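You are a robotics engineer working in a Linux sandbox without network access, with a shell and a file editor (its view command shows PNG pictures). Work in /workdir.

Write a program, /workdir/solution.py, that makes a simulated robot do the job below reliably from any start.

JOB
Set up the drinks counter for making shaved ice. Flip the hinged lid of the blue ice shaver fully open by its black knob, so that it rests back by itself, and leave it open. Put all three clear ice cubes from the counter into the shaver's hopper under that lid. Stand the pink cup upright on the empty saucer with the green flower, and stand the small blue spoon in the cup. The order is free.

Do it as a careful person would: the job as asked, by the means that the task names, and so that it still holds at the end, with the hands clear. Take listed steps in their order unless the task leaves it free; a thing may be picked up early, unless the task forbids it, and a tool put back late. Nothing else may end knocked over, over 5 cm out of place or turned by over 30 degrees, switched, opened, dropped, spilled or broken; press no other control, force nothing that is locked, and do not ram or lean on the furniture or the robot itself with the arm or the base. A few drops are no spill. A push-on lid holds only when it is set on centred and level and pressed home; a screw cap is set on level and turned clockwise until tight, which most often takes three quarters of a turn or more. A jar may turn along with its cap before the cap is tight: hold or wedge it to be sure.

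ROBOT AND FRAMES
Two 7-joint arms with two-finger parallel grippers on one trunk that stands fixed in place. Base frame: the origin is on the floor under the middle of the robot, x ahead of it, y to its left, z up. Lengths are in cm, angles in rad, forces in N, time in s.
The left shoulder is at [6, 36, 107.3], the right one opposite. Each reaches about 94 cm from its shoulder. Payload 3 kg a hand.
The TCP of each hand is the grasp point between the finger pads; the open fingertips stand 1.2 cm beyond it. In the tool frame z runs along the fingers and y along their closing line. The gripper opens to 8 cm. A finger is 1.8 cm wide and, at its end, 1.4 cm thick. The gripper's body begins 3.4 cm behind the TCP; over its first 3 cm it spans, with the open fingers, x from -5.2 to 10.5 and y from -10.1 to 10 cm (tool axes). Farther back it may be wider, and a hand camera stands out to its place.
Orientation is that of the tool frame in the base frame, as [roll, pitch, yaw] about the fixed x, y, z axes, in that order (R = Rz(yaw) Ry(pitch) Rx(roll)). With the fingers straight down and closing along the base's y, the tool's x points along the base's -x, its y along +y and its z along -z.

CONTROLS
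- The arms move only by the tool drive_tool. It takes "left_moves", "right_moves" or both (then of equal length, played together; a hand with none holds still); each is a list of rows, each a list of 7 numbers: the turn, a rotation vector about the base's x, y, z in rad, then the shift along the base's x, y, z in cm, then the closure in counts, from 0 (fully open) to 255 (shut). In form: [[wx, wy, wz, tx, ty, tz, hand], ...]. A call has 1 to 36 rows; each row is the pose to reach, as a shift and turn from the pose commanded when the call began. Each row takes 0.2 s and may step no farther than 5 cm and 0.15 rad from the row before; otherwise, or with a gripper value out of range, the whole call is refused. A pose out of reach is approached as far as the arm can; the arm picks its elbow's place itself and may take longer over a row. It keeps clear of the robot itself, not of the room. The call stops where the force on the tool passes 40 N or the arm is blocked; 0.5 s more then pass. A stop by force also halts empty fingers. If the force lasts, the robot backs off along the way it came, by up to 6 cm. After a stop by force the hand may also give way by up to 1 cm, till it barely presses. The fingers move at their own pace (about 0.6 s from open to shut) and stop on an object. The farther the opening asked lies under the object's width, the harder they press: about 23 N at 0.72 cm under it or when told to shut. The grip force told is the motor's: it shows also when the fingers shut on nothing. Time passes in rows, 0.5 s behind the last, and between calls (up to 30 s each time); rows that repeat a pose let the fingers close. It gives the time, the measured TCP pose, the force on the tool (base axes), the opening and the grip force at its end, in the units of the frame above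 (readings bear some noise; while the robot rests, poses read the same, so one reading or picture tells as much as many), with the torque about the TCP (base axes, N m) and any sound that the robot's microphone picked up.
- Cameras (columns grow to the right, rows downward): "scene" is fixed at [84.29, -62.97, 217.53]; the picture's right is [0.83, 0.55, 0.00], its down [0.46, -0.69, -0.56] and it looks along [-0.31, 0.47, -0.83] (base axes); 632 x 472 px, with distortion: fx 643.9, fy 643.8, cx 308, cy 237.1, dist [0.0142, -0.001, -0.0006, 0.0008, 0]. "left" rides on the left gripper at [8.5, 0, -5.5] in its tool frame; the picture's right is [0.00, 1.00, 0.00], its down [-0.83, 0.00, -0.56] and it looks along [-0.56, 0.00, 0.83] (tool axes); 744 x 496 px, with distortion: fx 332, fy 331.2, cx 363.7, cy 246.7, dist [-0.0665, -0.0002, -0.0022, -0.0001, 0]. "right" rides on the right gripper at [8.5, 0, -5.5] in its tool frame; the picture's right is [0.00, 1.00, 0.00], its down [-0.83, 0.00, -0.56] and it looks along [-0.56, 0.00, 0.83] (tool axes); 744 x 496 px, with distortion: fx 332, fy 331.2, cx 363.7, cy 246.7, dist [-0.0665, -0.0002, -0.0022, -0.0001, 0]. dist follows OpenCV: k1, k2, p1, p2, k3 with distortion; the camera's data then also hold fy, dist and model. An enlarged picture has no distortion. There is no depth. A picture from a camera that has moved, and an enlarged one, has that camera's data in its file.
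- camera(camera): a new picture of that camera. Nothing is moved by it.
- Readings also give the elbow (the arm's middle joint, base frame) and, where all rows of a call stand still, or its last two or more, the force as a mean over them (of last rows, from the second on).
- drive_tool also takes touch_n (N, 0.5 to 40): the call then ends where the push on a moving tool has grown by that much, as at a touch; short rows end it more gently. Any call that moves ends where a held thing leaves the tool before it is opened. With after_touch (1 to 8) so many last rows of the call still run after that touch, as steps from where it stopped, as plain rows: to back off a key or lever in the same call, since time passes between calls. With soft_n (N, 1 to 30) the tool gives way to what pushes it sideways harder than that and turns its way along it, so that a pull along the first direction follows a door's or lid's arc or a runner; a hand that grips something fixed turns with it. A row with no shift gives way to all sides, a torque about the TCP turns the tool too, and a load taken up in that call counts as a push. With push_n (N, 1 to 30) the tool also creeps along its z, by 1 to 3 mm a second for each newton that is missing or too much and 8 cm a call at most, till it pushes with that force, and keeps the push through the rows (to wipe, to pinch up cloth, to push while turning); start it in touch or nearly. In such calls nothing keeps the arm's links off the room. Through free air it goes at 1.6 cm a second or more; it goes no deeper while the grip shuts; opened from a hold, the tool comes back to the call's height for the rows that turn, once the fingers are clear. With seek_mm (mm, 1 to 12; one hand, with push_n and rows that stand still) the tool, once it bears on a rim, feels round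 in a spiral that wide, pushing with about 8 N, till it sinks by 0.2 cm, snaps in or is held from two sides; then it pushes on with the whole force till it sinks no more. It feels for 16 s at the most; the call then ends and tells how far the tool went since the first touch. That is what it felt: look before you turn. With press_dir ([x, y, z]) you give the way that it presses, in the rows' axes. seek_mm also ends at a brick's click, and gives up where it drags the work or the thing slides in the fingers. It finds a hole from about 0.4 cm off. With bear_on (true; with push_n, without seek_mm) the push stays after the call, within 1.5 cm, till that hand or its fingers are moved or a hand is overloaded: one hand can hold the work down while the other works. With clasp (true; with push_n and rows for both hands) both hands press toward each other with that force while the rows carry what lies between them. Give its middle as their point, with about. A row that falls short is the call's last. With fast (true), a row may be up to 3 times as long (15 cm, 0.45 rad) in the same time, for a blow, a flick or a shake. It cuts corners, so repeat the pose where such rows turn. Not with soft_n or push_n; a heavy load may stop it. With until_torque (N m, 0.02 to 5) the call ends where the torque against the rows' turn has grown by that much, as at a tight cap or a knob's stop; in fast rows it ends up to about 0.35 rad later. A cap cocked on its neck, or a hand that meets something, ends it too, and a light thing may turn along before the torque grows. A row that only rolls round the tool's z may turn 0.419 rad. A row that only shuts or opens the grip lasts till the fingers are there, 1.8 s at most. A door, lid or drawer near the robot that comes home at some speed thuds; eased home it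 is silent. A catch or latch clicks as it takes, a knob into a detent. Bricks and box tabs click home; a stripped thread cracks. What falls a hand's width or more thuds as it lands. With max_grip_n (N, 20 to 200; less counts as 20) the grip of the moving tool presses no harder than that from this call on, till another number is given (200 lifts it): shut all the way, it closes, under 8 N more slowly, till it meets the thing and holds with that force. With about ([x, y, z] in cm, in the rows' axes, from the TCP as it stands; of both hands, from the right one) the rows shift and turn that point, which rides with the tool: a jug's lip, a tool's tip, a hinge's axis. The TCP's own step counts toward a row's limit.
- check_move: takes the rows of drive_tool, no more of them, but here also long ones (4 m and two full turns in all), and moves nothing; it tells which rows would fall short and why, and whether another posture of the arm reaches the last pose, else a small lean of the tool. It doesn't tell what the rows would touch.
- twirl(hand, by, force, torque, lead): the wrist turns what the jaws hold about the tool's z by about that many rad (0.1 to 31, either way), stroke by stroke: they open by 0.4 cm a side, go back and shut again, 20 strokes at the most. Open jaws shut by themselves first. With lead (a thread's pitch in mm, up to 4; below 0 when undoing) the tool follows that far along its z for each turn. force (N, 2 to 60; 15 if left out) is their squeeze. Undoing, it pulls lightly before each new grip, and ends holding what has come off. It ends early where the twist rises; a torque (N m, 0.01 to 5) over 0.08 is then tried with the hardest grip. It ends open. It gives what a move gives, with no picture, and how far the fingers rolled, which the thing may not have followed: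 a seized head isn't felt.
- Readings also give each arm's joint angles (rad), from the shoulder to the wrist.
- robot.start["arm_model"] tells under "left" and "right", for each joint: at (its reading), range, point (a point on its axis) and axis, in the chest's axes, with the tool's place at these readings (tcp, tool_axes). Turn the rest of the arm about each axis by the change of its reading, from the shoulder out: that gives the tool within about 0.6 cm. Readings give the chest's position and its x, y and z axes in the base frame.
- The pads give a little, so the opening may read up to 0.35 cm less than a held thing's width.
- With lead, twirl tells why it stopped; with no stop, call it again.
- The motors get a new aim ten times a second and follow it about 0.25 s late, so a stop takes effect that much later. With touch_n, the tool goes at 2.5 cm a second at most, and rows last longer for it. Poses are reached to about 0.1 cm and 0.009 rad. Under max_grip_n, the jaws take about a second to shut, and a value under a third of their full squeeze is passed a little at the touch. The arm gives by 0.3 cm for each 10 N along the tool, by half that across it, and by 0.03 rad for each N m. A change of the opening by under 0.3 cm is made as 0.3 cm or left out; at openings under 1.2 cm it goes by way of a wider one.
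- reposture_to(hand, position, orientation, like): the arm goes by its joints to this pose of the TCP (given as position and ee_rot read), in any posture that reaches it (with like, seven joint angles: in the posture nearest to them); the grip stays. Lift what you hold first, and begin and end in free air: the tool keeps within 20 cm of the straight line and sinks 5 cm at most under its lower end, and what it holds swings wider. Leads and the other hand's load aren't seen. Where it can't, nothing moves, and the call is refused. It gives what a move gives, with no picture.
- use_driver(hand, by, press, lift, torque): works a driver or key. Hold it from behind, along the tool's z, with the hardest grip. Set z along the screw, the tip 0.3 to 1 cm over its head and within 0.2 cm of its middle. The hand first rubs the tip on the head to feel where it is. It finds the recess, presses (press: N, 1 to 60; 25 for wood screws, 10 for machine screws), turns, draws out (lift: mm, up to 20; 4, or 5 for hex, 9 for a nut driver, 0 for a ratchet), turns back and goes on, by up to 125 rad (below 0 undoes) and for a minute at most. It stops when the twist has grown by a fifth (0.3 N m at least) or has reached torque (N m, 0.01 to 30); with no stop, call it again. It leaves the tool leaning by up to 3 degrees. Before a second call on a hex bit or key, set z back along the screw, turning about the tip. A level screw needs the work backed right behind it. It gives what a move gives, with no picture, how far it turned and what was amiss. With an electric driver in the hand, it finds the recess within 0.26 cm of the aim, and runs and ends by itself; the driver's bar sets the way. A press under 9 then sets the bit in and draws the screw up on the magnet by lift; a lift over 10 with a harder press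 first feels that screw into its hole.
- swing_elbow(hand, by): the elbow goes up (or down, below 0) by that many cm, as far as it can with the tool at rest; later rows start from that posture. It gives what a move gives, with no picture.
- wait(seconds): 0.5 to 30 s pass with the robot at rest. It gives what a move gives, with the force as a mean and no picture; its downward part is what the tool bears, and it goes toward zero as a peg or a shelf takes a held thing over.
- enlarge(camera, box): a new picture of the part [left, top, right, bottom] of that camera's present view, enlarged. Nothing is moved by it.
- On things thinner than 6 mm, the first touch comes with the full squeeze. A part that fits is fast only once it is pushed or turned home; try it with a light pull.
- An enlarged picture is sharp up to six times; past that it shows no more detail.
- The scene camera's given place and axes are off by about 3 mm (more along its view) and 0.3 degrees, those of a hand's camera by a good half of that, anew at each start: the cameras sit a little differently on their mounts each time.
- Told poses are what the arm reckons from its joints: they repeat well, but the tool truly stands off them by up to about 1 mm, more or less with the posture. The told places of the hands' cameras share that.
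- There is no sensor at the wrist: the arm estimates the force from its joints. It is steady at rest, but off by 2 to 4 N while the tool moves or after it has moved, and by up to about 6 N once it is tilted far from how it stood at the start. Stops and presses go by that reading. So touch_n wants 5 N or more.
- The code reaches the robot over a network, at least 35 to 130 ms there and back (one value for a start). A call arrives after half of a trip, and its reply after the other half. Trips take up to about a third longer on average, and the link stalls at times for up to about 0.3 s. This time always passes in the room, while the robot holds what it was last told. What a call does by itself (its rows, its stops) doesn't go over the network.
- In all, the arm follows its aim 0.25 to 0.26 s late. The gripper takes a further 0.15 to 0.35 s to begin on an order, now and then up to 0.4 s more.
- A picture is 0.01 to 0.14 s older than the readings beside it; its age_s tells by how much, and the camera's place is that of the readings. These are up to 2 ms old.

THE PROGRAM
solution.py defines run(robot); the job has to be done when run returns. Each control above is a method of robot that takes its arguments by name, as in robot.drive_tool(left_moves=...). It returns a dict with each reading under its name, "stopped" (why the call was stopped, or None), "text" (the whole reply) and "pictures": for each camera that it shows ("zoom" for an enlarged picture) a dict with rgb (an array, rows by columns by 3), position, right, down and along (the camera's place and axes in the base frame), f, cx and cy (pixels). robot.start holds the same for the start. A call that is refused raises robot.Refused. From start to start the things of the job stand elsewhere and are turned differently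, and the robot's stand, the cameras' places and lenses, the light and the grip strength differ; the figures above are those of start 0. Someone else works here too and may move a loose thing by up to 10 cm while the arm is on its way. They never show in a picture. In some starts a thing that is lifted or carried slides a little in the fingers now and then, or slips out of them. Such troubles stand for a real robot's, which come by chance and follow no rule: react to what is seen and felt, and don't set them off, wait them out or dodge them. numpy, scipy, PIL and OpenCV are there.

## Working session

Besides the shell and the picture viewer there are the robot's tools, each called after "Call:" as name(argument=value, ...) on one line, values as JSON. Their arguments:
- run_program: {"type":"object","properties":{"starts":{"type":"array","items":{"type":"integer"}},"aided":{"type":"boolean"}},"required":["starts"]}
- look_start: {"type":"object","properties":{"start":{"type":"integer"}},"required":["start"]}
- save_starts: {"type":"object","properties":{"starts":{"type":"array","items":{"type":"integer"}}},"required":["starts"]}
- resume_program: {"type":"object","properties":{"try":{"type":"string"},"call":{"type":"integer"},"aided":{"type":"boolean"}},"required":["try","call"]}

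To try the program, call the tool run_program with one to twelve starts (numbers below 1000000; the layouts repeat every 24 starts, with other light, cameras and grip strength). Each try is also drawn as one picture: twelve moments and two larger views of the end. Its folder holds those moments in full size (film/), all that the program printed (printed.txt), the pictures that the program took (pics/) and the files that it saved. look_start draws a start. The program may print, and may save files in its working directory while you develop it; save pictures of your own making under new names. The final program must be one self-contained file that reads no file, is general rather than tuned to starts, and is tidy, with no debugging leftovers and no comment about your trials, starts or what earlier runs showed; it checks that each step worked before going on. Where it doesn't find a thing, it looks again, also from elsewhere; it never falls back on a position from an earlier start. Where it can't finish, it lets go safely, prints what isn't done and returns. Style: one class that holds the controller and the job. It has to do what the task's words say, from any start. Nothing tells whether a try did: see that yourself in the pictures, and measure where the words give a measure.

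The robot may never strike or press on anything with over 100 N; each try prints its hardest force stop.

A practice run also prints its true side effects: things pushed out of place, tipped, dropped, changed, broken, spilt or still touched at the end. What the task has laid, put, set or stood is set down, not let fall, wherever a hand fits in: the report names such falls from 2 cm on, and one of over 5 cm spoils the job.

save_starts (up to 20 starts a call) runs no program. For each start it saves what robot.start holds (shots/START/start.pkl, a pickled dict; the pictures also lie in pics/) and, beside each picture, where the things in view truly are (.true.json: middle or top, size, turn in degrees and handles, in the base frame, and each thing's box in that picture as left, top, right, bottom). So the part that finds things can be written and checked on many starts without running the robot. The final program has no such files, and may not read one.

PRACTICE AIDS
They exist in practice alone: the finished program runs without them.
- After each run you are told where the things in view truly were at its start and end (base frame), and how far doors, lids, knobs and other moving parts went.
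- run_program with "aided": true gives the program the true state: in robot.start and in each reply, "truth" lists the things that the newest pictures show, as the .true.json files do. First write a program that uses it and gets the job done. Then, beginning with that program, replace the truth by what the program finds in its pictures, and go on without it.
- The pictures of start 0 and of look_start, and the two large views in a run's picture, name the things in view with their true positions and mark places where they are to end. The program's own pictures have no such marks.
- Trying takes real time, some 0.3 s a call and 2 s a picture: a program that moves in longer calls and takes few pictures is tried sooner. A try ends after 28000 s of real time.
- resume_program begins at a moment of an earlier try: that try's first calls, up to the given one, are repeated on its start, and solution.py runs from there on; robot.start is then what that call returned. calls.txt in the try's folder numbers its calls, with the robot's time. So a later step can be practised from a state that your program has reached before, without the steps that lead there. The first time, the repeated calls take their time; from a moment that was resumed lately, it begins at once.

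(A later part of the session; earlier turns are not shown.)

Call:
run_program(starts=[155,156,157,158,159,160,161,162,163,164,165,166])

```text
start 155: the program ran to its end; ended at 274 s after 156 calls; force stops 0; side effects: none; picture: runs/027_start155/film.png
truly, at the start (base frame, cm): ice shaver lid middle [64.8, -13.0, 116.5], turned to -0.0 degrees (shut 0.0, open 110.0); ice cube middle [45.9, -1.8, 91.3], turned -141.0 degrees; ice shaver hopper top [65.0, -13.0, 110.4], turned -90.0 degrees; ice cube middle [50.2, -10.5, 91.3], turned 34.0 degrees; ice cube middle [54.9, 6.8, 91.3], turned 110.0 degrees; sundae cup middle [46.5, -26.8, 93.3], turned 155.0 degrees; talavera saucer middle [47.9, 21.4, 91.0], turned -6.0 degrees; enamel spoon middle [42.3, -15.9, 90.2], turned 6.0 degrees; sundae cup top [46.5, -26.8, 90.4], turned 155.0 degrees; ice shaver crank middle [65.0, -23.5, 114.4], turned to 0.0 degrees (shut 0.0, open 360.0)
truly, at the end (base frame, cm): ice shaver lid middle [72.8, -13.0, 121.9], turned to 109.4 degrees (shut 0.0, open 110.0); ice cube middle [62.3, -13.0, 111.7], turned 169.0 degrees; ice shaver hopper top [65.1, -13.0, 110.4], turned -90.0 degrees; ice cube middle [67.3, -14.0, 111.7], turned -157.0 degrees; ice cube middle [67.0, -13.8, 114.3], turned 92.0 degrees; sundae cup middle [47.8, 21.4, 94.3], turned -170.0 degrees; talavera saucer middle [47.9, 21.4, 91.0], turned -6.0 degrees; enamel spoon middle [46.4, 19.5, 96.0], turned 61.0 degrees; sundae cup top [47.8, 21.4, 91.4], turned -170.0 degrees
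truly, parts that move: ice shaver lid turns from 0 (shut) to 110 (open) degrees: -0 at the start, -0 to 109.4 on the way, 109.4 at the end; ice shaver crank turns from 0 (shut) to 360 (open) degrees: 0 at the start, 0 to 0 on the way, 0 at the end; rotary grater crank turns from 0 (shut) to 360 (open) degrees: 0 at the start, 0 to 0 on the way, 0 at the end; street window right first slat turns from 0 (shut) to 88 (open) degrees: 0 at the start, 0 to 0 on the way, 0 at the end; street window right second slat turns from 0 (shut) to 88 (open) degrees: 0 at the start, 0 to 0 on the way, 0 at the end; fourth drinks drawer slides from 0 (shut) to 340 (open) mm: 0 at the start, 0 to 0 on the way, 0 at the end; third drinks drawer slides from 0 (shut) to 340 (open) mm: 0 at the start, 0 to 0 on the way, 0 at the end
Done: the lid is fully open.
Done: all ice cubes are in the hopper.
Done: the cup stands on the saucer.
Done: the spoon stands in the cup.

start 156: the program ran to its end; ended at 266 s after 155 calls; force stops 0; side effects: none; picture: runs/027_start156/film.png
truly, at the start (base frame, cm): ice shaver lid middle [69.8, -8.0, 116.5], turned to -0.0 degrees (shut 0.0, open 110.0); ice cube middle [48.0, 9.3, 91.3], turned -67.0 degrees; ice shaver hopper top [70.0, -8.0, 110.4], turned -90.0 degrees; ice cube middle [74.8, 15.7, 91.3], turned 180.0 degrees; ice cube middle [61.1, 13.2, 91.3], turned -48.0 degrees; sundae cup middle [49.0, -25.1, 93.3], turned -138.0 degrees; talavera saucer middle [51.8, 29.7, 91.0], turned 174.0 degrees; enamel spoon middle [46.4, -9.5, 90.2], turned -119.0 degrees; sundae cup top [49.0, -25.1, 90.4], turned -138.0 degrees
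truly, at the end (base frame, cm): ice shaver lid middle [77.8, -8.0, 121.9], turned to 110.0 degrees (shut 0.0, open 110.0); ice cube middle [71.6, -9.5, 111.7], turned -94.0 degrees; ice shaver hopper top [70.0, -8.0, 110.4], turned -90.0 degrees; ice cube middle [70.8, -8.9, 114.3], turned 57.0 degrees; ice cube middle [67.7, -7.7, 111.7], turned -29.0 degrees; sundae cup middle [51.8, 29.8, 94.3], turned -133.0 degrees; talavera saucer middle [51.8, 29.7, 91.0], turned 174.0 degrees; enamel spoon middle [50.2, 31.6, 96.0], turned -47.0 degrees; sundae cup top [51.8, 29.8, 91.4], turned -133.0 degrees
truly, parts that move: ice shaver lid turns from 0 (shut) to 110 (open) degrees: -0 at the start, -0 to 110 on the way, 110 at the end; ice shaver crank turns from 0 (shut) to 360 (open) degrees: 0 at the start, 0 to 0 on the way, 0 at the end; rotary grater crank turns from 0 (shut) to 360 (open) degrees: 0 at the start, 0 to 0 on the way, 0 at the end; street window left lever turns from -44 (shut) to 44 (open) degrees: -44 at the start, -44 to -44 on the way, -44 at the end; street window right first slat turns from 0 (shut) to 88 (open) degrees: 0 at the start, 0 to 0 on the way, 0 at the end; street window right second slat turns from 0 (shut) to 88 (open) degrees: 0 at the start, 0 to 0 on the way, 0 at the end; fourth drinks drawer slides from 0 (shut) to 340 (open) mm: 0 at the start, 0 to 0 on the way, 0 at the end; street window left first slat turns from 0 (shut) to 88 (open) degrees: 0 at the start, 0 to 0 on the way, 0 at the end
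Done: the lid is fully open.
Done: all ice cubes are in the hopper.
Done: the cup stands on the saucer.
Done: the spoon stands in the cup.

start 157: the program ran to its end; ended at 355 s after 197 calls; force stops 0; side effects: none; picture: runs/027_start157/film.png
truly, at the start (base frame, cm): ice shaver lid middle [54.8, -3.0, 116.5], turned to -0.0 degrees (shut 0.0, open 110.0); ice cube middle [51.8, 18.5, 91.3], turned -13.0 degrees; ice shaver hopper top [55.0, -3.0, 110.4], turned -90.0 degrees; ice cube middle [31.9, 13.9, 91.3], turned 125.0 degrees; ice cube middle [53.2, 9.4, 91.3], turned -102.0 degrees; sundae cup middle [37.0, -15.0, 93.3], turned 90.0 degrees; talavera saucer middle [35.4, 32.1, 91.0], turned 97.0 degrees; enamel spoon middle [30.4, -1.4, 90.2], turned 60.0 degrees; sundae cup top [37.0, -15.0, 90.4], turned 90.0 degrees; rotary grater crank middle [65.9, 35.0, 110.9], turned to 0.0 degrees (shut 0.0, open 360.0); ice shaver crank middle [55.0, -13.5, 114.4], turned to 0.0 degrees (shut 0.0, open 360.0); rotary grater middle [57.5, 35.0, 102.7], turned -90.0 degrees; ice shaver middle [55.0, -3.0, 103.0], turned -90.0 degrees
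truly, at the end (base frame, cm): ice shaver lid middle [62.8, -3.0, 121.9], turned to 109.4 degrees (shut 0.0, open 110.0); ice cube middle [56.2, -1.0, 111.8], turned 13.0 degrees; ice shaver hopper top [55.0, -3.0, 110.4], turned -90.0 degrees; ice cube middle [57.5, -4.0, 111.7], turned -174.0 degrees; ice cube middle [53.8, -4.2, 111.7], turned 168.0 degrees; sundae cup middle [35.4, 31.9, 94.3], turned 57.0 degrees; talavera saucer middle [35.4, 32.1, 91.0], turned 97.0 degrees; enamel spoon middle [33.8, 30.2, 95.9], turned 47.0 degrees; sundae cup top [35.4, 31.9, 91.4], turned 57.0 degrees; ice shaver crank middle [55.0, -13.5, 114.4], turned to 0.0 degrees (shut 0.0, open 360.0)
truly, parts that move: ice shaver lid turns from 0 (shut) to 110 (open) degrees: -0 at the start, -0 to 109.4 on the way, 109.4 at the end; rotary grater crank turns from 0 (shut) to 360 (open) degrees: 0 at the start, 0 to 0 on the way, 0 at the end; ice shaver crank turns from 0 (shut) to 360 (open) degrees: 0 at the start, 0 to 0 on the way, 0 at the end; street window right first slat turns from 0 (shut) to 88 (open) degrees: 0 at the start, 0 to 0 on the way, 0 at the end; street window left first slat turns from 0 (shut) to 88 (open) degrees: 0 at the start, 0 to 0 on the way, 0 at the end; street window right second slat turns from 0 (shut) to 88 (open) degrees: 0 at the start, 0 to 0 on the way, 0 at the end; fourth drinks drawer slides from 0 (shut) to 340 (open) mm: 0 at the start, 0 to 0 on the way, 0 at the end; street window left second slat turns from 0 (shut) to 88 (open) degrees: 0 at the start, 0 to 0 on the way, 0 at the end
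Setback: the fingers did not close on the spoon.
Setback: the spoon slipped out of the fingers.
Done: the lid is fully open.
Done: all ice cubes are in the hopper.
Done: the cup stands on the saucer.
Done: the spoon stands in the cup.

start 158: the program ran to its end; ended at 321 s after 181 calls; force stops 0; side effects: none; picture: runs/027_start158/film.png
truly, at the start (base frame, cm): ice shaver lid middle [54.8, -3.0, 116.5], turned to -0.0 degrees (shut 0.0, open 110.0); ice cube middle [54.8, 20.5, 91.3], turned -96.0 degrees; ice shaver hopper top [55.0, -3.0, 110.4], turned -90.0 degrees; ice cube middle [35.4, 19.8, 91.3], turned -49.0 degrees; ice cube middle [64.6, 9.7, 91.3], turned -141.0 degrees; sundae cup middle [51.6, -18.9, 93.3], turned 172.0 degrees; talavera saucer middle [43.5, 35.0, 91.0], turned 112.0 degrees; enamel spoon middle [39.1, 11.3, 90.2], turned -173.0 degrees; sundae cup top [51.6, -18.9, 90.4], turned 172.0 degrees; ice shaver crank middle [55.0, -13.5, 114.4], turned to 0.0 degrees (shut 0.0, open 360.0); rotary grater crank middle [65.9, 35.0, 110.9], turned to 0.0 degrees (shut 0.0, open 360.0); rotary grater middle [57.5, 35.0, 102.7], turned -90.0 degrees; ice shaver middle [55.0, -3.0, 103.0], turned -90.0 degrees
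truly, at the end (base frame, cm): ice shaver lid middle [62.8, -3.0, 121.9], turned to 109.7 degrees (shut 0.0, open 110.0); ice cube middle [52.5, -3.4, 114.3], turned -176.0 degrees; ice shaver hopper top [55.0, -3.0, 110.4], turned -90.0 degrees; ice cube middle [57.7, -2.4, 111.7], turned 28.0 degrees; ice cube middle [52.4, -2.1, 111.7], turned -22.0 degrees; sundae cup middle [43.2, 35.0, 94.3], turned 137.0 degrees; talavera saucer middle [43.5, 35.0, 91.0], turned 112.0 degrees; enamel spoon middle [40.9, 35.4, 95.9], turned -14.0 degrees; sundae cup top [43.2, 35.0, 91.4], turned 137.0 degrees; ice shaver crank middle [55.1, -13.5, 114.4], turned to 0.0 degrees (shut 0.0, open 360.0)
truly, parts that move: ice shaver lid turns from 0 (shut) to 110 (open) degrees: -0 at the start, -0 to 109.7 on the way, 109.7 at the end; ice shaver crank turns from 0 (shut) to 360 (open) degrees: 0 at the start, 0 to 0 on the way, 0 at the end; rotary grater crank turns from 0 (shut) to 360 (open) degrees: 0 at the start, 0 to 0 on the way, 0 at the end; fourth drinks drawer slides from 0 (shut) to 340 (open) mm: 0 at the start, 0 to 0 on the way, 0 at the end; third drinks drawer slides from 0 (shut) to 340 (open) mm: 0 at the start, 0 to 0 on the way, 0 at the end
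Done: the lid is fully open.
Done: all ice cubes are in the hopper.
Done: the cup stands on the saucer.
Done: the spoon stands in the cup.

start 159: the program ran to its end; ended at 330 s after 183 calls; force stops 0; side effects: none; picture: runs/027_start159/film.png
truly, at the start (base frame, cm): ice shaver lid middle [63.3, -18.0, 116.5], turned to -0.0 degrees (shut 0.0, open 110.0); ice cube middle [26.4, 2.1, 91.3], turned 126.0 degrees; ice cube middle [26.0, 11.3, 91.3], turned 88.0 degrees; ice cube middle [53.8, 4.4, 91.3], turned -140.0 degrees; sundae cup middle [36.9, -9.2, 93.3], turned 172.0 degrees; talavera saucer middle [41.5, 18.1, 91.0], turned 169.0 degrees; enamel spoon middle [39.1, -33.1, 90.2], turned 68.0 degrees; sundae cup top [36.9, -9.2, 90.4], turned 172.0 degrees; ice shaver crank middle [63.5, -28.5, 114.4], turned to -0.0 degrees (shut 0.0, open 360.0)
truly, at the end (base frame, cm): ice shaver lid middle [71.3, -18.0, 121.9], turned to 110.0 degrees (shut 0.0, open 110.0); ice cube middle [60.5, -17.9, 111.8], turned 157.0 degrees; ice shaver hopper top [63.5, -18.1, 110.4], turned -90.0 degrees; ice cube middle [64.6, -18.3, 111.7], turned 20.0 degrees; ice cube middle [64.1, -17.7, 114.3], turned -152.0 degrees; sundae cup middle [41.2, 18.2, 94.3], turned 164.0 degrees; talavera saucer middle [41.5, 18.1, 91.0], turned 169.0 degrees; enamel spoon middle [39.0, 17.2, 95.9], turned 27.0 degrees; sundae cup top [41.2, 18.2, 91.4], turned 164.0 degrees; ice shaver crank middle [63.5, -28.6, 114.4], turned to 0.0 degrees (shut 0.0, open 360.0)
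truly, parts that move: ice shaver lid turns from 0 (shut) to 110 (open) degrees: -0 at the start, -0 to 110 on the way, 110 at the end; ice shaver crank turns from 0 (shut) to 360 (open) degrees: -0 at the start, -0 to -0 on the way, 0 at the end; rotary grater crank turns from 0 (shut) to 360 (open) degrees: 0 at the start, 0 to 0 on the way, 0 at the end; street window left first slat turns from 0 (shut) to 88 (open) degrees: 0 at the start, 0 to 0 on the way, 0 at the end; street window right first slat turns from 0 (shut) to 88 (open) degrees: 0 at the start, 0 to 0 on the way, 0 at the end; street window right second slat turns from 0 (shut) to 88 (open) degrees: 0 at the start, 0 to 0 on the way, 0 at the end; fourth drinks drawer slides from 0 (shut) to 340 (open) mm: 0 at the start, 0 to 0 on the way, 0 at the end; third drinks drawer slides from 0 (shut) to 340 (open) mm: 0 at the start, 0 to 0 on the way, 0 at the end
Setback: the fingers did not close on the spoon.
Done: the lid is fully open.
Done: all ice cubes are in the hopper.
Done: the cup stands on the saucer.
Done: the spoon stands in the cup.

start 160: the program ran to its end; ended at 266 s after 155 calls; force stops 0; side effects: ice cube was let fall 2 cm into its place; picture: runs/027_start160/film.png
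truly, at the start (base frame, cm): ice shaver lid middle [68.0, -3.0, 116.5], turned to -0.0 degrees (shut 0.0, open 110.0); ice cube middle [51.4, 17.1, 91.3], turned 11.0 degrees; ice shaver hopper top [68.2, -3.0, 110.4], turned -90.0 degrees; ice cube middle [71.0, 17.8, 91.3], turned 42.0 degrees; ice cube middle [55.0, -3.8, 91.3], turned -95.0 degrees; sundae cup middle [47.4, -13.7, 93.3], turned -92.0 degrees; talavera saucer middle [40.1, 33.1, 91.0], turned 69.0 degrees; enamel spoon middle [33.0, -4.9, 90.2], turned 0.0 degrees; sundae cup top [47.4, -13.7, 90.4], turned -92.0 degrees; ice shaver crank middle [68.2, -13.5, 114.4], turned to -0.0 degrees (shut 0.0, open 360.0)
truly, at the end (base frame, cm): ice shaver lid middle [76.0, -3.0, 121.9], turned to 110.0 degrees (shut 0.0, open 110.0); ice cube middle [65.2, -3.1, 111.8], turned 35.0 degrees; ice shaver hopper top [68.2, -3.0, 110.4], turned -90.0 degrees; ice cube middle [65.7, -2.7, 114.5], turned -11.0 degrees; ice cube middle [69.1, -4.1, 111.7], turned -86.0 degrees; sundae cup middle [40.1, 33.1, 94.3], turned -97.0 degrees; talavera saucer middle [40.1, 33.1, 91.0], turned 69.0 degrees; enamel spoon middle [37.7, 32.4, 95.9], turned 16.0 degrees; sundae cup top [40.1, 33.1, 91.4], turned -97.0 degrees
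truly, parts that move: ice shaver lid turns from 0 (shut) to 110 (open) degrees: -0 at the start, -0 to 110 on the way, 110 at the end; ice shaver crank turns from 0 (shut) to 360 (open) degrees: -0 at the start, -0 to -0 on the way, 0 at the end; street window right first slat turns from 0 (shut) to 88 (open) degrees: 0 at the start, 0 to 0 on the way, 0 at the end; rotary grater crank turns from 0 (shut) to 360 (open) degrees: 0 at the start, 0 to 0 on the way, 0 at the end; street window left first slat turns from 0 (shut) to 88 (open) degrees: 0 at the start, 0 to 0 on the way, 0 at the end; fourth drinks drawer slides from 0 (shut) to 340 (open) mm: 0 at the start, 0 to 0 on the way, 0 at the end; third drinks drawer slides from 0 (shut) to 340 (open) mm: 0 at the start, 0 to 0 on the way, 0 at the end
Done: the lid is fully open.
Done: all ice cubes are in the hopper.
Done: the cup stands on the saucer.
Done: the spoon stands in the cup.

start 161: the program ran to its end; ended at 315 s after 175 calls; force stops 0; side effects: none; picture: runs/027_start161/film.png
truly, at the start (base frame, cm): ice shaver lid middle [64.8, -8.0, 116.5], turned to -0.0 degrees (shut 0.0, open 110.0); ice cube middle [44.7, 10.1, 91.3], turned -85.0 degrees; ice shaver hopper top [65.0, -8.0, 110.4], turned -90.0 degrees; ice cube middle [46.3, 15.6, 91.3], turned -172.0 degrees; ice cube middle [82.3, 9.6, 91.3], turned 131.0 degrees; sundae cup middle [45.9, -22.2, 93.3], turned 46.0 degrees; talavera saucer middle [53.4, 30.0, 91.0], turned 113.0 degrees; enamel spoon middle [45.7, 2.6, 90.2], turned 151.0 degrees; sundae cup top [45.9, -22.2, 90.4], turned 46.0 degrees; ice shaver crank middle [65.0, -18.5, 114.4], turned to 0.0 degrees (shut 0.0, open 360.0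)
truly, at the end (base frame, cm): ice shaver lid middle [72.8, -8.0, 121.9], turned to 109.2 degrees (shut 0.0, open 110.0); ice cube middle [66.9, -9.0, 114.3], turned -10.0 degrees; ice shaver hopper top [65.1, -8.0, 110.4], turned -90.0 degrees; ice cube middle [61.9, -8.1, 111.8], turned 95.0 degrees; ice cube middle [66.5, -8.1, 111.7], turned 151.0 degrees; sundae cup middle [53.7, 29.9, 94.3], turned 58.0 degrees; talavera saucer middle [53.4, 30.0, 91.0], turned 113.0 degrees; enamel spoon middle [51.5, 30.8, 95.9], turned -17.0 degrees; sundae cup top [53.7, 29.9, 91.4], turned 58.0 degrees
truly, parts that move: ice shaver lid turns from 0 (shut) to 110 (open) degrees: -0 at the start, -0 to 109.2 on the way, 109.2 at the end; ice shaver crank turns from 0 (shut) to 360 (open) degrees: 0 at the start, 0 to 0 on the way, 0 at the end; rotary grater crank turns from 0 (shut) to 360 (open) degrees: 0 at the start, 0 to 0 on the way, 0 at the end; fourth drinks drawer slides from 0 (shut) to 340 (open) mm: 0 at the start, 0 to 0 on the way, 0 at the end; third drinks drawer slides from 0 (shut) to 340 (open) mm: 0 at the start, 0 to 0 on the way, 0 at the end
Done: the lid is fully open.
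Done: all ice cubes are in the hopper.
Done: the cup stands on the saucer.
Done: the spoon stands in the cup.

start 162: the program ran to its end; ended at 276 s after 157 calls; force stops 0; side effects: none; picture: runs/027_start162/film.png
truly, at the start (base frame, cm): ice shaver lid middle [69.2, -8.0, 116.5], turned to -0.0 degrees (shut 0.0, open 110.0); ice cube middle [31.2, -2.9, 91.3], turned -8.0 degrees; ice shaver hopper top [69.4, -8.0, 110.4], turned -90.0 degrees; ice cube middle [58.3, 10.6, 91.3], turned 143.0 degrees; ice cube middle [71.9, 11.9, 91.3], turned -166.0 degrees; sundae cup middle [51.8, -24.7, 93.3], turned 81.0 degrees; talavera saucer middle [43.3, 18.9, 91.0], turned 146.0 degrees; enamel spoon middle [43.7, -19.7, 90.2], turned -91.0 degrees; sundae cup top [51.8, -24.7, 90.4], turned 81.0 degrees
truly, at the end (base frame, cm): ice shaver lid middle [77.2, -8.0, 121.9], turned to 110.0 degrees (shut 0.0, open 110.0); ice cube middle [70.6, -8.8, 111.7], turned 97.0 degrees; ice shaver hopper top [69.4, -8.0, 110.4], turned -90.0 degrees; ice cube middle [67.4, -7.8, 114.5], turned -6.0 degrees; ice cube middle [66.4, -7.9, 111.8], turned -175.0 degrees; sundae cup middle [43.1, 19.1, 94.3], turned 74.0 degrees; talavera saucer middle [43.3, 18.9, 91.0], turned 146.0 degrees; enamel spoon middle [41.0, 20.2, 95.9], turned -31.0 degrees; sundae cup top [43.1, 19.1, 91.4], turned 74.0 degrees
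truly, parts that move: ice shaver lid turns from 0 (shut) to 110 (open) degrees: -0 at the start, -0 to 110 on the way, 110 at the end; ice shaver crank turns from 0 (shut) to 360 (open) degrees: -0 at the start, -0 to -0 on the way, 0 at the end; street window right first slat turns from 0 (shut) to 88 (open) degrees: 0 at the start, 0 to 0 on the way, 0 at the end; rotary grater crank turns from 0 (shut) to 360 (open) degrees: 0 at the start, 0 to 0 on the way, 0 at the end; street window left first slat turns from 0 (shut) to 88 (open) degrees: 0 at the start, 0 to 0 on the way, 0 at the end; street window left lever turns from -44 (shut) to 44 (open) degrees: -44 at the start, -44 to -44 on the way, -44 at the end; street window right second slat turns from 0 (shut) to 88 (open) degrees: 0 at the start, 0 to 0 on the way, 0 at the end; street window left second slat turns from 0 (shut) to 88 (open) degrees: 0 at the start, 0 to 0 on the way, 0 at the end
Done: the lid is fully open.
Done: all ice cubes are in the hopper.
Done: the cup stands on the saucer.
Done: the spoon stands in the cup.

start 163: the program ran to its end; ended at 290 s after 158 calls; force stops 0; side effects: none; picture: runs/027_start163/film.png
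truly, at the start (base frame, cm): ice shaver lid middle [64.8, -13.0, 116.5], turned to -0.0 degrees (shut 0.0, open 110.0); ice cube middle [47.4, -7.8, 91.3], turned 4.0 degrees; ice shaver hopper top [65.0, -13.0, 110.4], turned -90.0 degrees; ice cube middle [56.6, 1.6, 91.3], turned -90.0 degrees; ice cube middle [42.0, 8.1, 91.3], turned 19.0 degrees; sundae cup middle [42.2, -25.9, 93.3], turned 51.0 degrees; talavera saucer middle [43.8, 25.5, 91.0], turned 85.0 degrees; enamel spoon middle [39.7, -5.6, 90.2], turned 70.0 degrees; sundae cup top [42.2, -25.9, 90.4], turned 51.0 degrees; rotary grater crank middle [75.9, 25.0, 110.9], turned to 0.0 degrees (shut 0.0, open 360.0); rotary grater middle [67.5, 25.0, 102.7], turned -90.0 degrees; ice shaver crank middle [65.0, -23.5, 114.4], turned to 0.0 degrees (shut 0.0, open 360.0)
truly, at the end (base frame, cm): ice shaver lid middle [72.9, -12.9, 121.9], turned to 109.5 degrees (shut 0.0, open 110.0); ice cube middle [63.5, -13.2, 111.7], turned -4.0 degrees; ice shaver hopper top [65.1, -13.0, 110.4], turned -90.0 degrees; ice cube middle [66.3, -12.9, 114.3], turned -30.0 degrees; ice cube middle [66.7, -13.8, 111.7], turned 82.0 degrees; sundae cup middle [44.0, 25.6, 94.3], turned 48.0 degrees; talavera saucer middle [43.8, 25.5, 91.0], turned 85.0 degrees; enamel spoon middle [42.3, 23.8, 96.1], turned 59.0 degrees; sundae cup top [44.0, 25.6, 91.4], turned 48.0 degrees
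truly, parts that move: ice shaver lid turns from 0 (shut) to 110 (open) degrees: -0 at the start, -0 to 109.5 on the way, 109.5 at the end; rotary grater crank turns from 0 (shut) to 360 (open) degrees: 0 at the start, 0 to 0 on the way, 0 at the end; ice shaver crank turns from 0 (shut) to 360 (open) degrees: 0 at the start, 0 to 0 on the way, 0 at the end; fourth drinks drawer slides from 0 (shut) to 340 (open) mm: 0 at the start, 0 to 0 on the way, 0 at the end; street window left first slat turns from 0 (shut) to 88 (open) degrees: 0 at the start, 0 to 0 on the way, 0 at the end; third drinks drawer slides from 0 (shut) to 340 (open) mm: 0 at the start, 0 to 0 on the way, 0 at the end
Done: the lid is fully open.
Done: all ice cubes are in the hopper.
Done: the cup stands on the saucer.
Done: the spoon stands in the cup.

start 164: the program ran to its end; ended at 484 s after 383 calls; force stops 0; side effects: none; picture: runs/027_start164/film.png
truly, at the start (base frame, cm): ice shaver lid middle [54.8, -13.0, 116.5], turned to -0.0 degrees (shut 0.0, open 110.0); ice cube middle [48.9, -0.9, 91.3], turned -78.0 degrees; ice cube middle [29.0, -6.7, 91.3], turned 168.0 degrees; ice cube middle [38.9, -7.9, 91.3], turned -47.0 degrees; sundae cup middle [40.3, -30.1, 93.3], turned 127.0 degrees; talavera saucer middle [43.5, 25.0, 91.0], turned 112.0 degrees; enamel spoon middle [35.3, -14.9, 90.2], turned 17.0 degrees; sundae cup top [40.3, -30.1, 90.4], turned 127.0 degrees; ice shaver crank middle [55.0, -23.5, 114.4], turned to 0.0 degrees (shut 0.0, open 360.0); street window right first slat middle [92.3, -41.8, 144.6], turned to 0.0 degrees (shut 0.0, open 88.0); rotary grater crank middle [65.9, 25.0, 110.9], turned to 0.0 degrees (shut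 0.0, open 360.0)
truly, at the end (base frame, cm): ice shaver lid middle [62.8, -13.0, 121.9], turned to 109.9 degrees (shut 0.0, open 110.0); ice cube middle [57.0, -13.7, 111.7], turned -17.0 degrees; ice shaver hopper top [55.0, -13.0, 110.4], turned -90.0 degrees; ice cube middle [52.6, -13.1, 114.3], turned -179.0 degrees; ice cube middle [53.7, -13.1, 111.7], turned -32.0 degrees; sundae cup middle [43.3, 25.0, 94.3], turned 74.0 degrees; talavera saucer middle [43.5, 25.0, 91.0], turned 112.0 degrees; enamel spoon middle [40.9, 25.1, 95.9], turned 0.0 degrees; sundae cup top [43.3, 25.0, 91.4], turned 74.0 degrees; ice shaver crank middle [55.0, -23.5, 114.4], turned to 0.0 degrees (shut 0.0, open 360.0)
truly, parts that move: ice shaver lid turns from 0 (shut) to 110 (open) degrees: -0 at the start, -0 to 109.9 on the way, 109.9 at the end; ice shaver crank turns from 0 (shut) to 360 (open) degrees: 0 at the start, 0 to 0 on the way, 0 at the end; street window right first slat turns from 0 (shut) to 88 (open) degrees: 0 at the start, 0 to 0 on the way, 0 at the end; rotary grater crank turns from 0 (shut) to 360 (open) degrees: 0 at the start, 0 to 0 on the way, 0 at the end; street window left first slat turns from 0 (shut) to 88 (open) degrees: 0 at the start, 0 to 0 on the way, 0 at the end; fourth drinks drawer slides from 0 (shut) to 340 (open) mm: 0 at the start, 0 to 0 on the way, 0 at the end; street window left second slat turns from 0 (shut) to 88 (open) degrees: 0 at the start, 0 to 0 on the way, 0 at the end; third drinks drawer slides from 0 (shut) to 340 (open) mm: 0 at the start, 0 to 0 on the way, 0 at the end
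Setback: no clear motion was found.
Setback: no clear motion was found.
Setback: the left hand was held up (stopped in row 6 (left hand): the force on the tool changed by as much as was asked; the commanded pose now lies on the row's line, as far along as the tool got).
Setback: an ice cube was not found.
Setback: no clear motion was found.
Setback: no clear motion was found.
Done: the lid is fully open.
Done: all ice cubes are in the hopper.
Done: the cup stands on the saucer.
Done: the spoon stands in the cup.

start 165: the program ran to its end; ended at 296 s after 157 calls; force stops 0; side effects: ice cube was let fall 4 cm into its place; picture: runs/027_start165/film.png
truly, at the start (base frame, cm): ice shaver lid middle [78.6, -13.0, 116.5], turned to -0.0 degrees (shut 0.0, open 110.0); ice cube middle [53.5, 3.2, 91.3], turned 131.0 degrees; ice shaver hopper top [78.8, -13.0, 110.4], turned -90.0 degrees; ice cube middle [70.5, -0.3, 91.3], turned 57.0 degrees; ice cube middle [70.5, 11.9, 91.3], turned -113.0 degrees; sundae cup middle [54.7, -27.5, 93.3], turned -2.0 degrees; talavera saucer middle [55.6, 19.7, 91.0], turned 71.0 degrees; enamel spoon middle [57.3, -11.8, 90.2], turned -89.0 degrees; sundae cup top [54.7, -27.5, 90.4], turned -2.0 degrees
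truly, at the end (base frame, cm): ice shaver lid middle [86.6, -13.0, 121.9], turned to 110.0 degrees (shut 0.0, open 110.0); ice cube middle [76.1, -12.8, 111.7], turned 68.0 degrees; ice shaver hopper top [78.8, -13.0, 110.4], turned -90.0 degrees; ice cube middle [77.7, -9.3, 111.8], turned 157.0 degrees; ice cube middle [80.1, -13.9, 111.7], turned 157.0 degrees; sundae cup middle [55.6, 19.6, 94.3], turned -4.0 degrees; talavera saucer middle [55.6, 19.7, 91.0], turned 71.0 degrees; enamel spoon middle [54.9, 21.8, 95.9], turned -74.0 degrees; sundae cup top [55.6, 19.6, 91.4], turned -4.0 degrees
truly, parts that move: ice shaver lid turns from 0 (shut) to 110 (open) degrees: -0 at the start, -0 to 110 on the way, 110 at the end; ice shaver crank turns from 0 (shut) to 360 (open) degrees: -0 at the start, -0 to -0 on the way, 0 at the end; rotary grater crank turns from 0 (shut) to 360 (open) degrees: 0 at the start, 0 to 0 on the way, 0 at the end; street window right first slat turns from 0 (shut) to 88 (open) degrees: 0 at the start, 0 to 0 on the way, 0 at the end; street window left lever turns from -44 (shut) to 44 (open) degrees: -44 at the start, -44 to -44 on the way, -44 at the end; street window left first slat turns from 0 (shut) to 88 (open) degrees: 0 at the start, 0 to 0 on the way, 0 at the end; street window right second slat turns from 0 (shut) to 88 (open) degrees: 0 at the start, 0 to 0 on the way, 0 at the end; fourth drinks drawer slides from 0 (shut) to 340 (open) mm: 0 at the start, 0 to 0 on the way, 0 at the end
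Done: the lid is fully open.
Done: all ice cubes are in the hopper.
Done: the cup stands on the saucer.
Done: the spoon stands in the cup.

start 166: the program ran to its end; ended at 278 s after 157 calls; force stops 0; side effects: none; picture: runs/027_start166/film.png
truly, at the start (base frame, cm): ice shaver lid middle [77.8, -13.0, 116.5], turned to -0.0 degrees (shut 0.0, open 110.0); ice cube middle [52.6, 3.3, 91.3], turned -116.0 degrees; ice shaver hopper top [78.0, -13.0, 110.4], turned -90.0 degrees; ice cube middle [81.0, 13.9, 91.3], turned 116.0 degrees; ice cube middle [52.2, 11.4, 91.3], turned 117.0 degrees; sundae cup middle [45.6, -15.7, 93.3], turned -101.0 degrees; talavera saucer middle [66.4, 25.0, 91.0], turned 112.0 degrees; enamel spoon middle [63.5, -15.9, 90.2], turned -75.0 degrees; sundae cup top [45.6, -15.7, 90.4], turned -101.0 degrees
truly, at the end (base frame, cm): ice shaver lid middle [85.8, -13.0, 121.9], turned to 110.0 degrees (shut 0.0, open 110.0); ice cube middle [79.9, -13.9, 111.7], turned 163.0 degrees; ice shaver hopper top [78.0, -13.0, 110.4], turned -90.0 degrees; ice cube middle [77.2, -12.5, 114.4], turned -104.0 degrees; ice cube middle [76.1, -13.1, 111.7], turned 60.0 degrees; sundae cup middle [66.4, 25.0, 94.3], turned -91.0 degrees; talavera saucer middle [66.4, 25.0, 91.0], turned 112.0 degrees; enamel spoon middle [64.0, 25.2, 96.0], turned 0.0 degrees; sundae cup top [66.4, 25.0, 91.4], turned -91.0 degrees
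truly, parts that move: ice shaver lid turns from 0 (shut) to 110 (open) degrees: -0 at the start, -0 to 110 on the way, 110 at the end; ice shaver crank turns from 0 (shut) to 360 (open) degrees: -0 at the start, -0 to -0 on the way, 0 at the end; rotary grater crank turns from 0 (shut) to 360 (open) degrees: 0 at the start, 0 to 0 on the way, 0 at the end; street window right first slat turns from 0 (shut) to 88 (open) degrees: 0 at the start, 0 to 0 on the way, 0 at the end; fourth drinks drawer slides from 0 (shut) to 340 (open) mm: 0 at the start, 0 to 0 on the way, 0 at the end; third drinks drawer slides from 0 (shut) to 340 (open) mm: 0 at the start, 0 to 0 on the way, 0 at the end
Done: the lid is fully open.
Done: all ice cubes are in the hopper.
Done: the cup stands on the saucer.
Done: the spoon stands in the cup.
```

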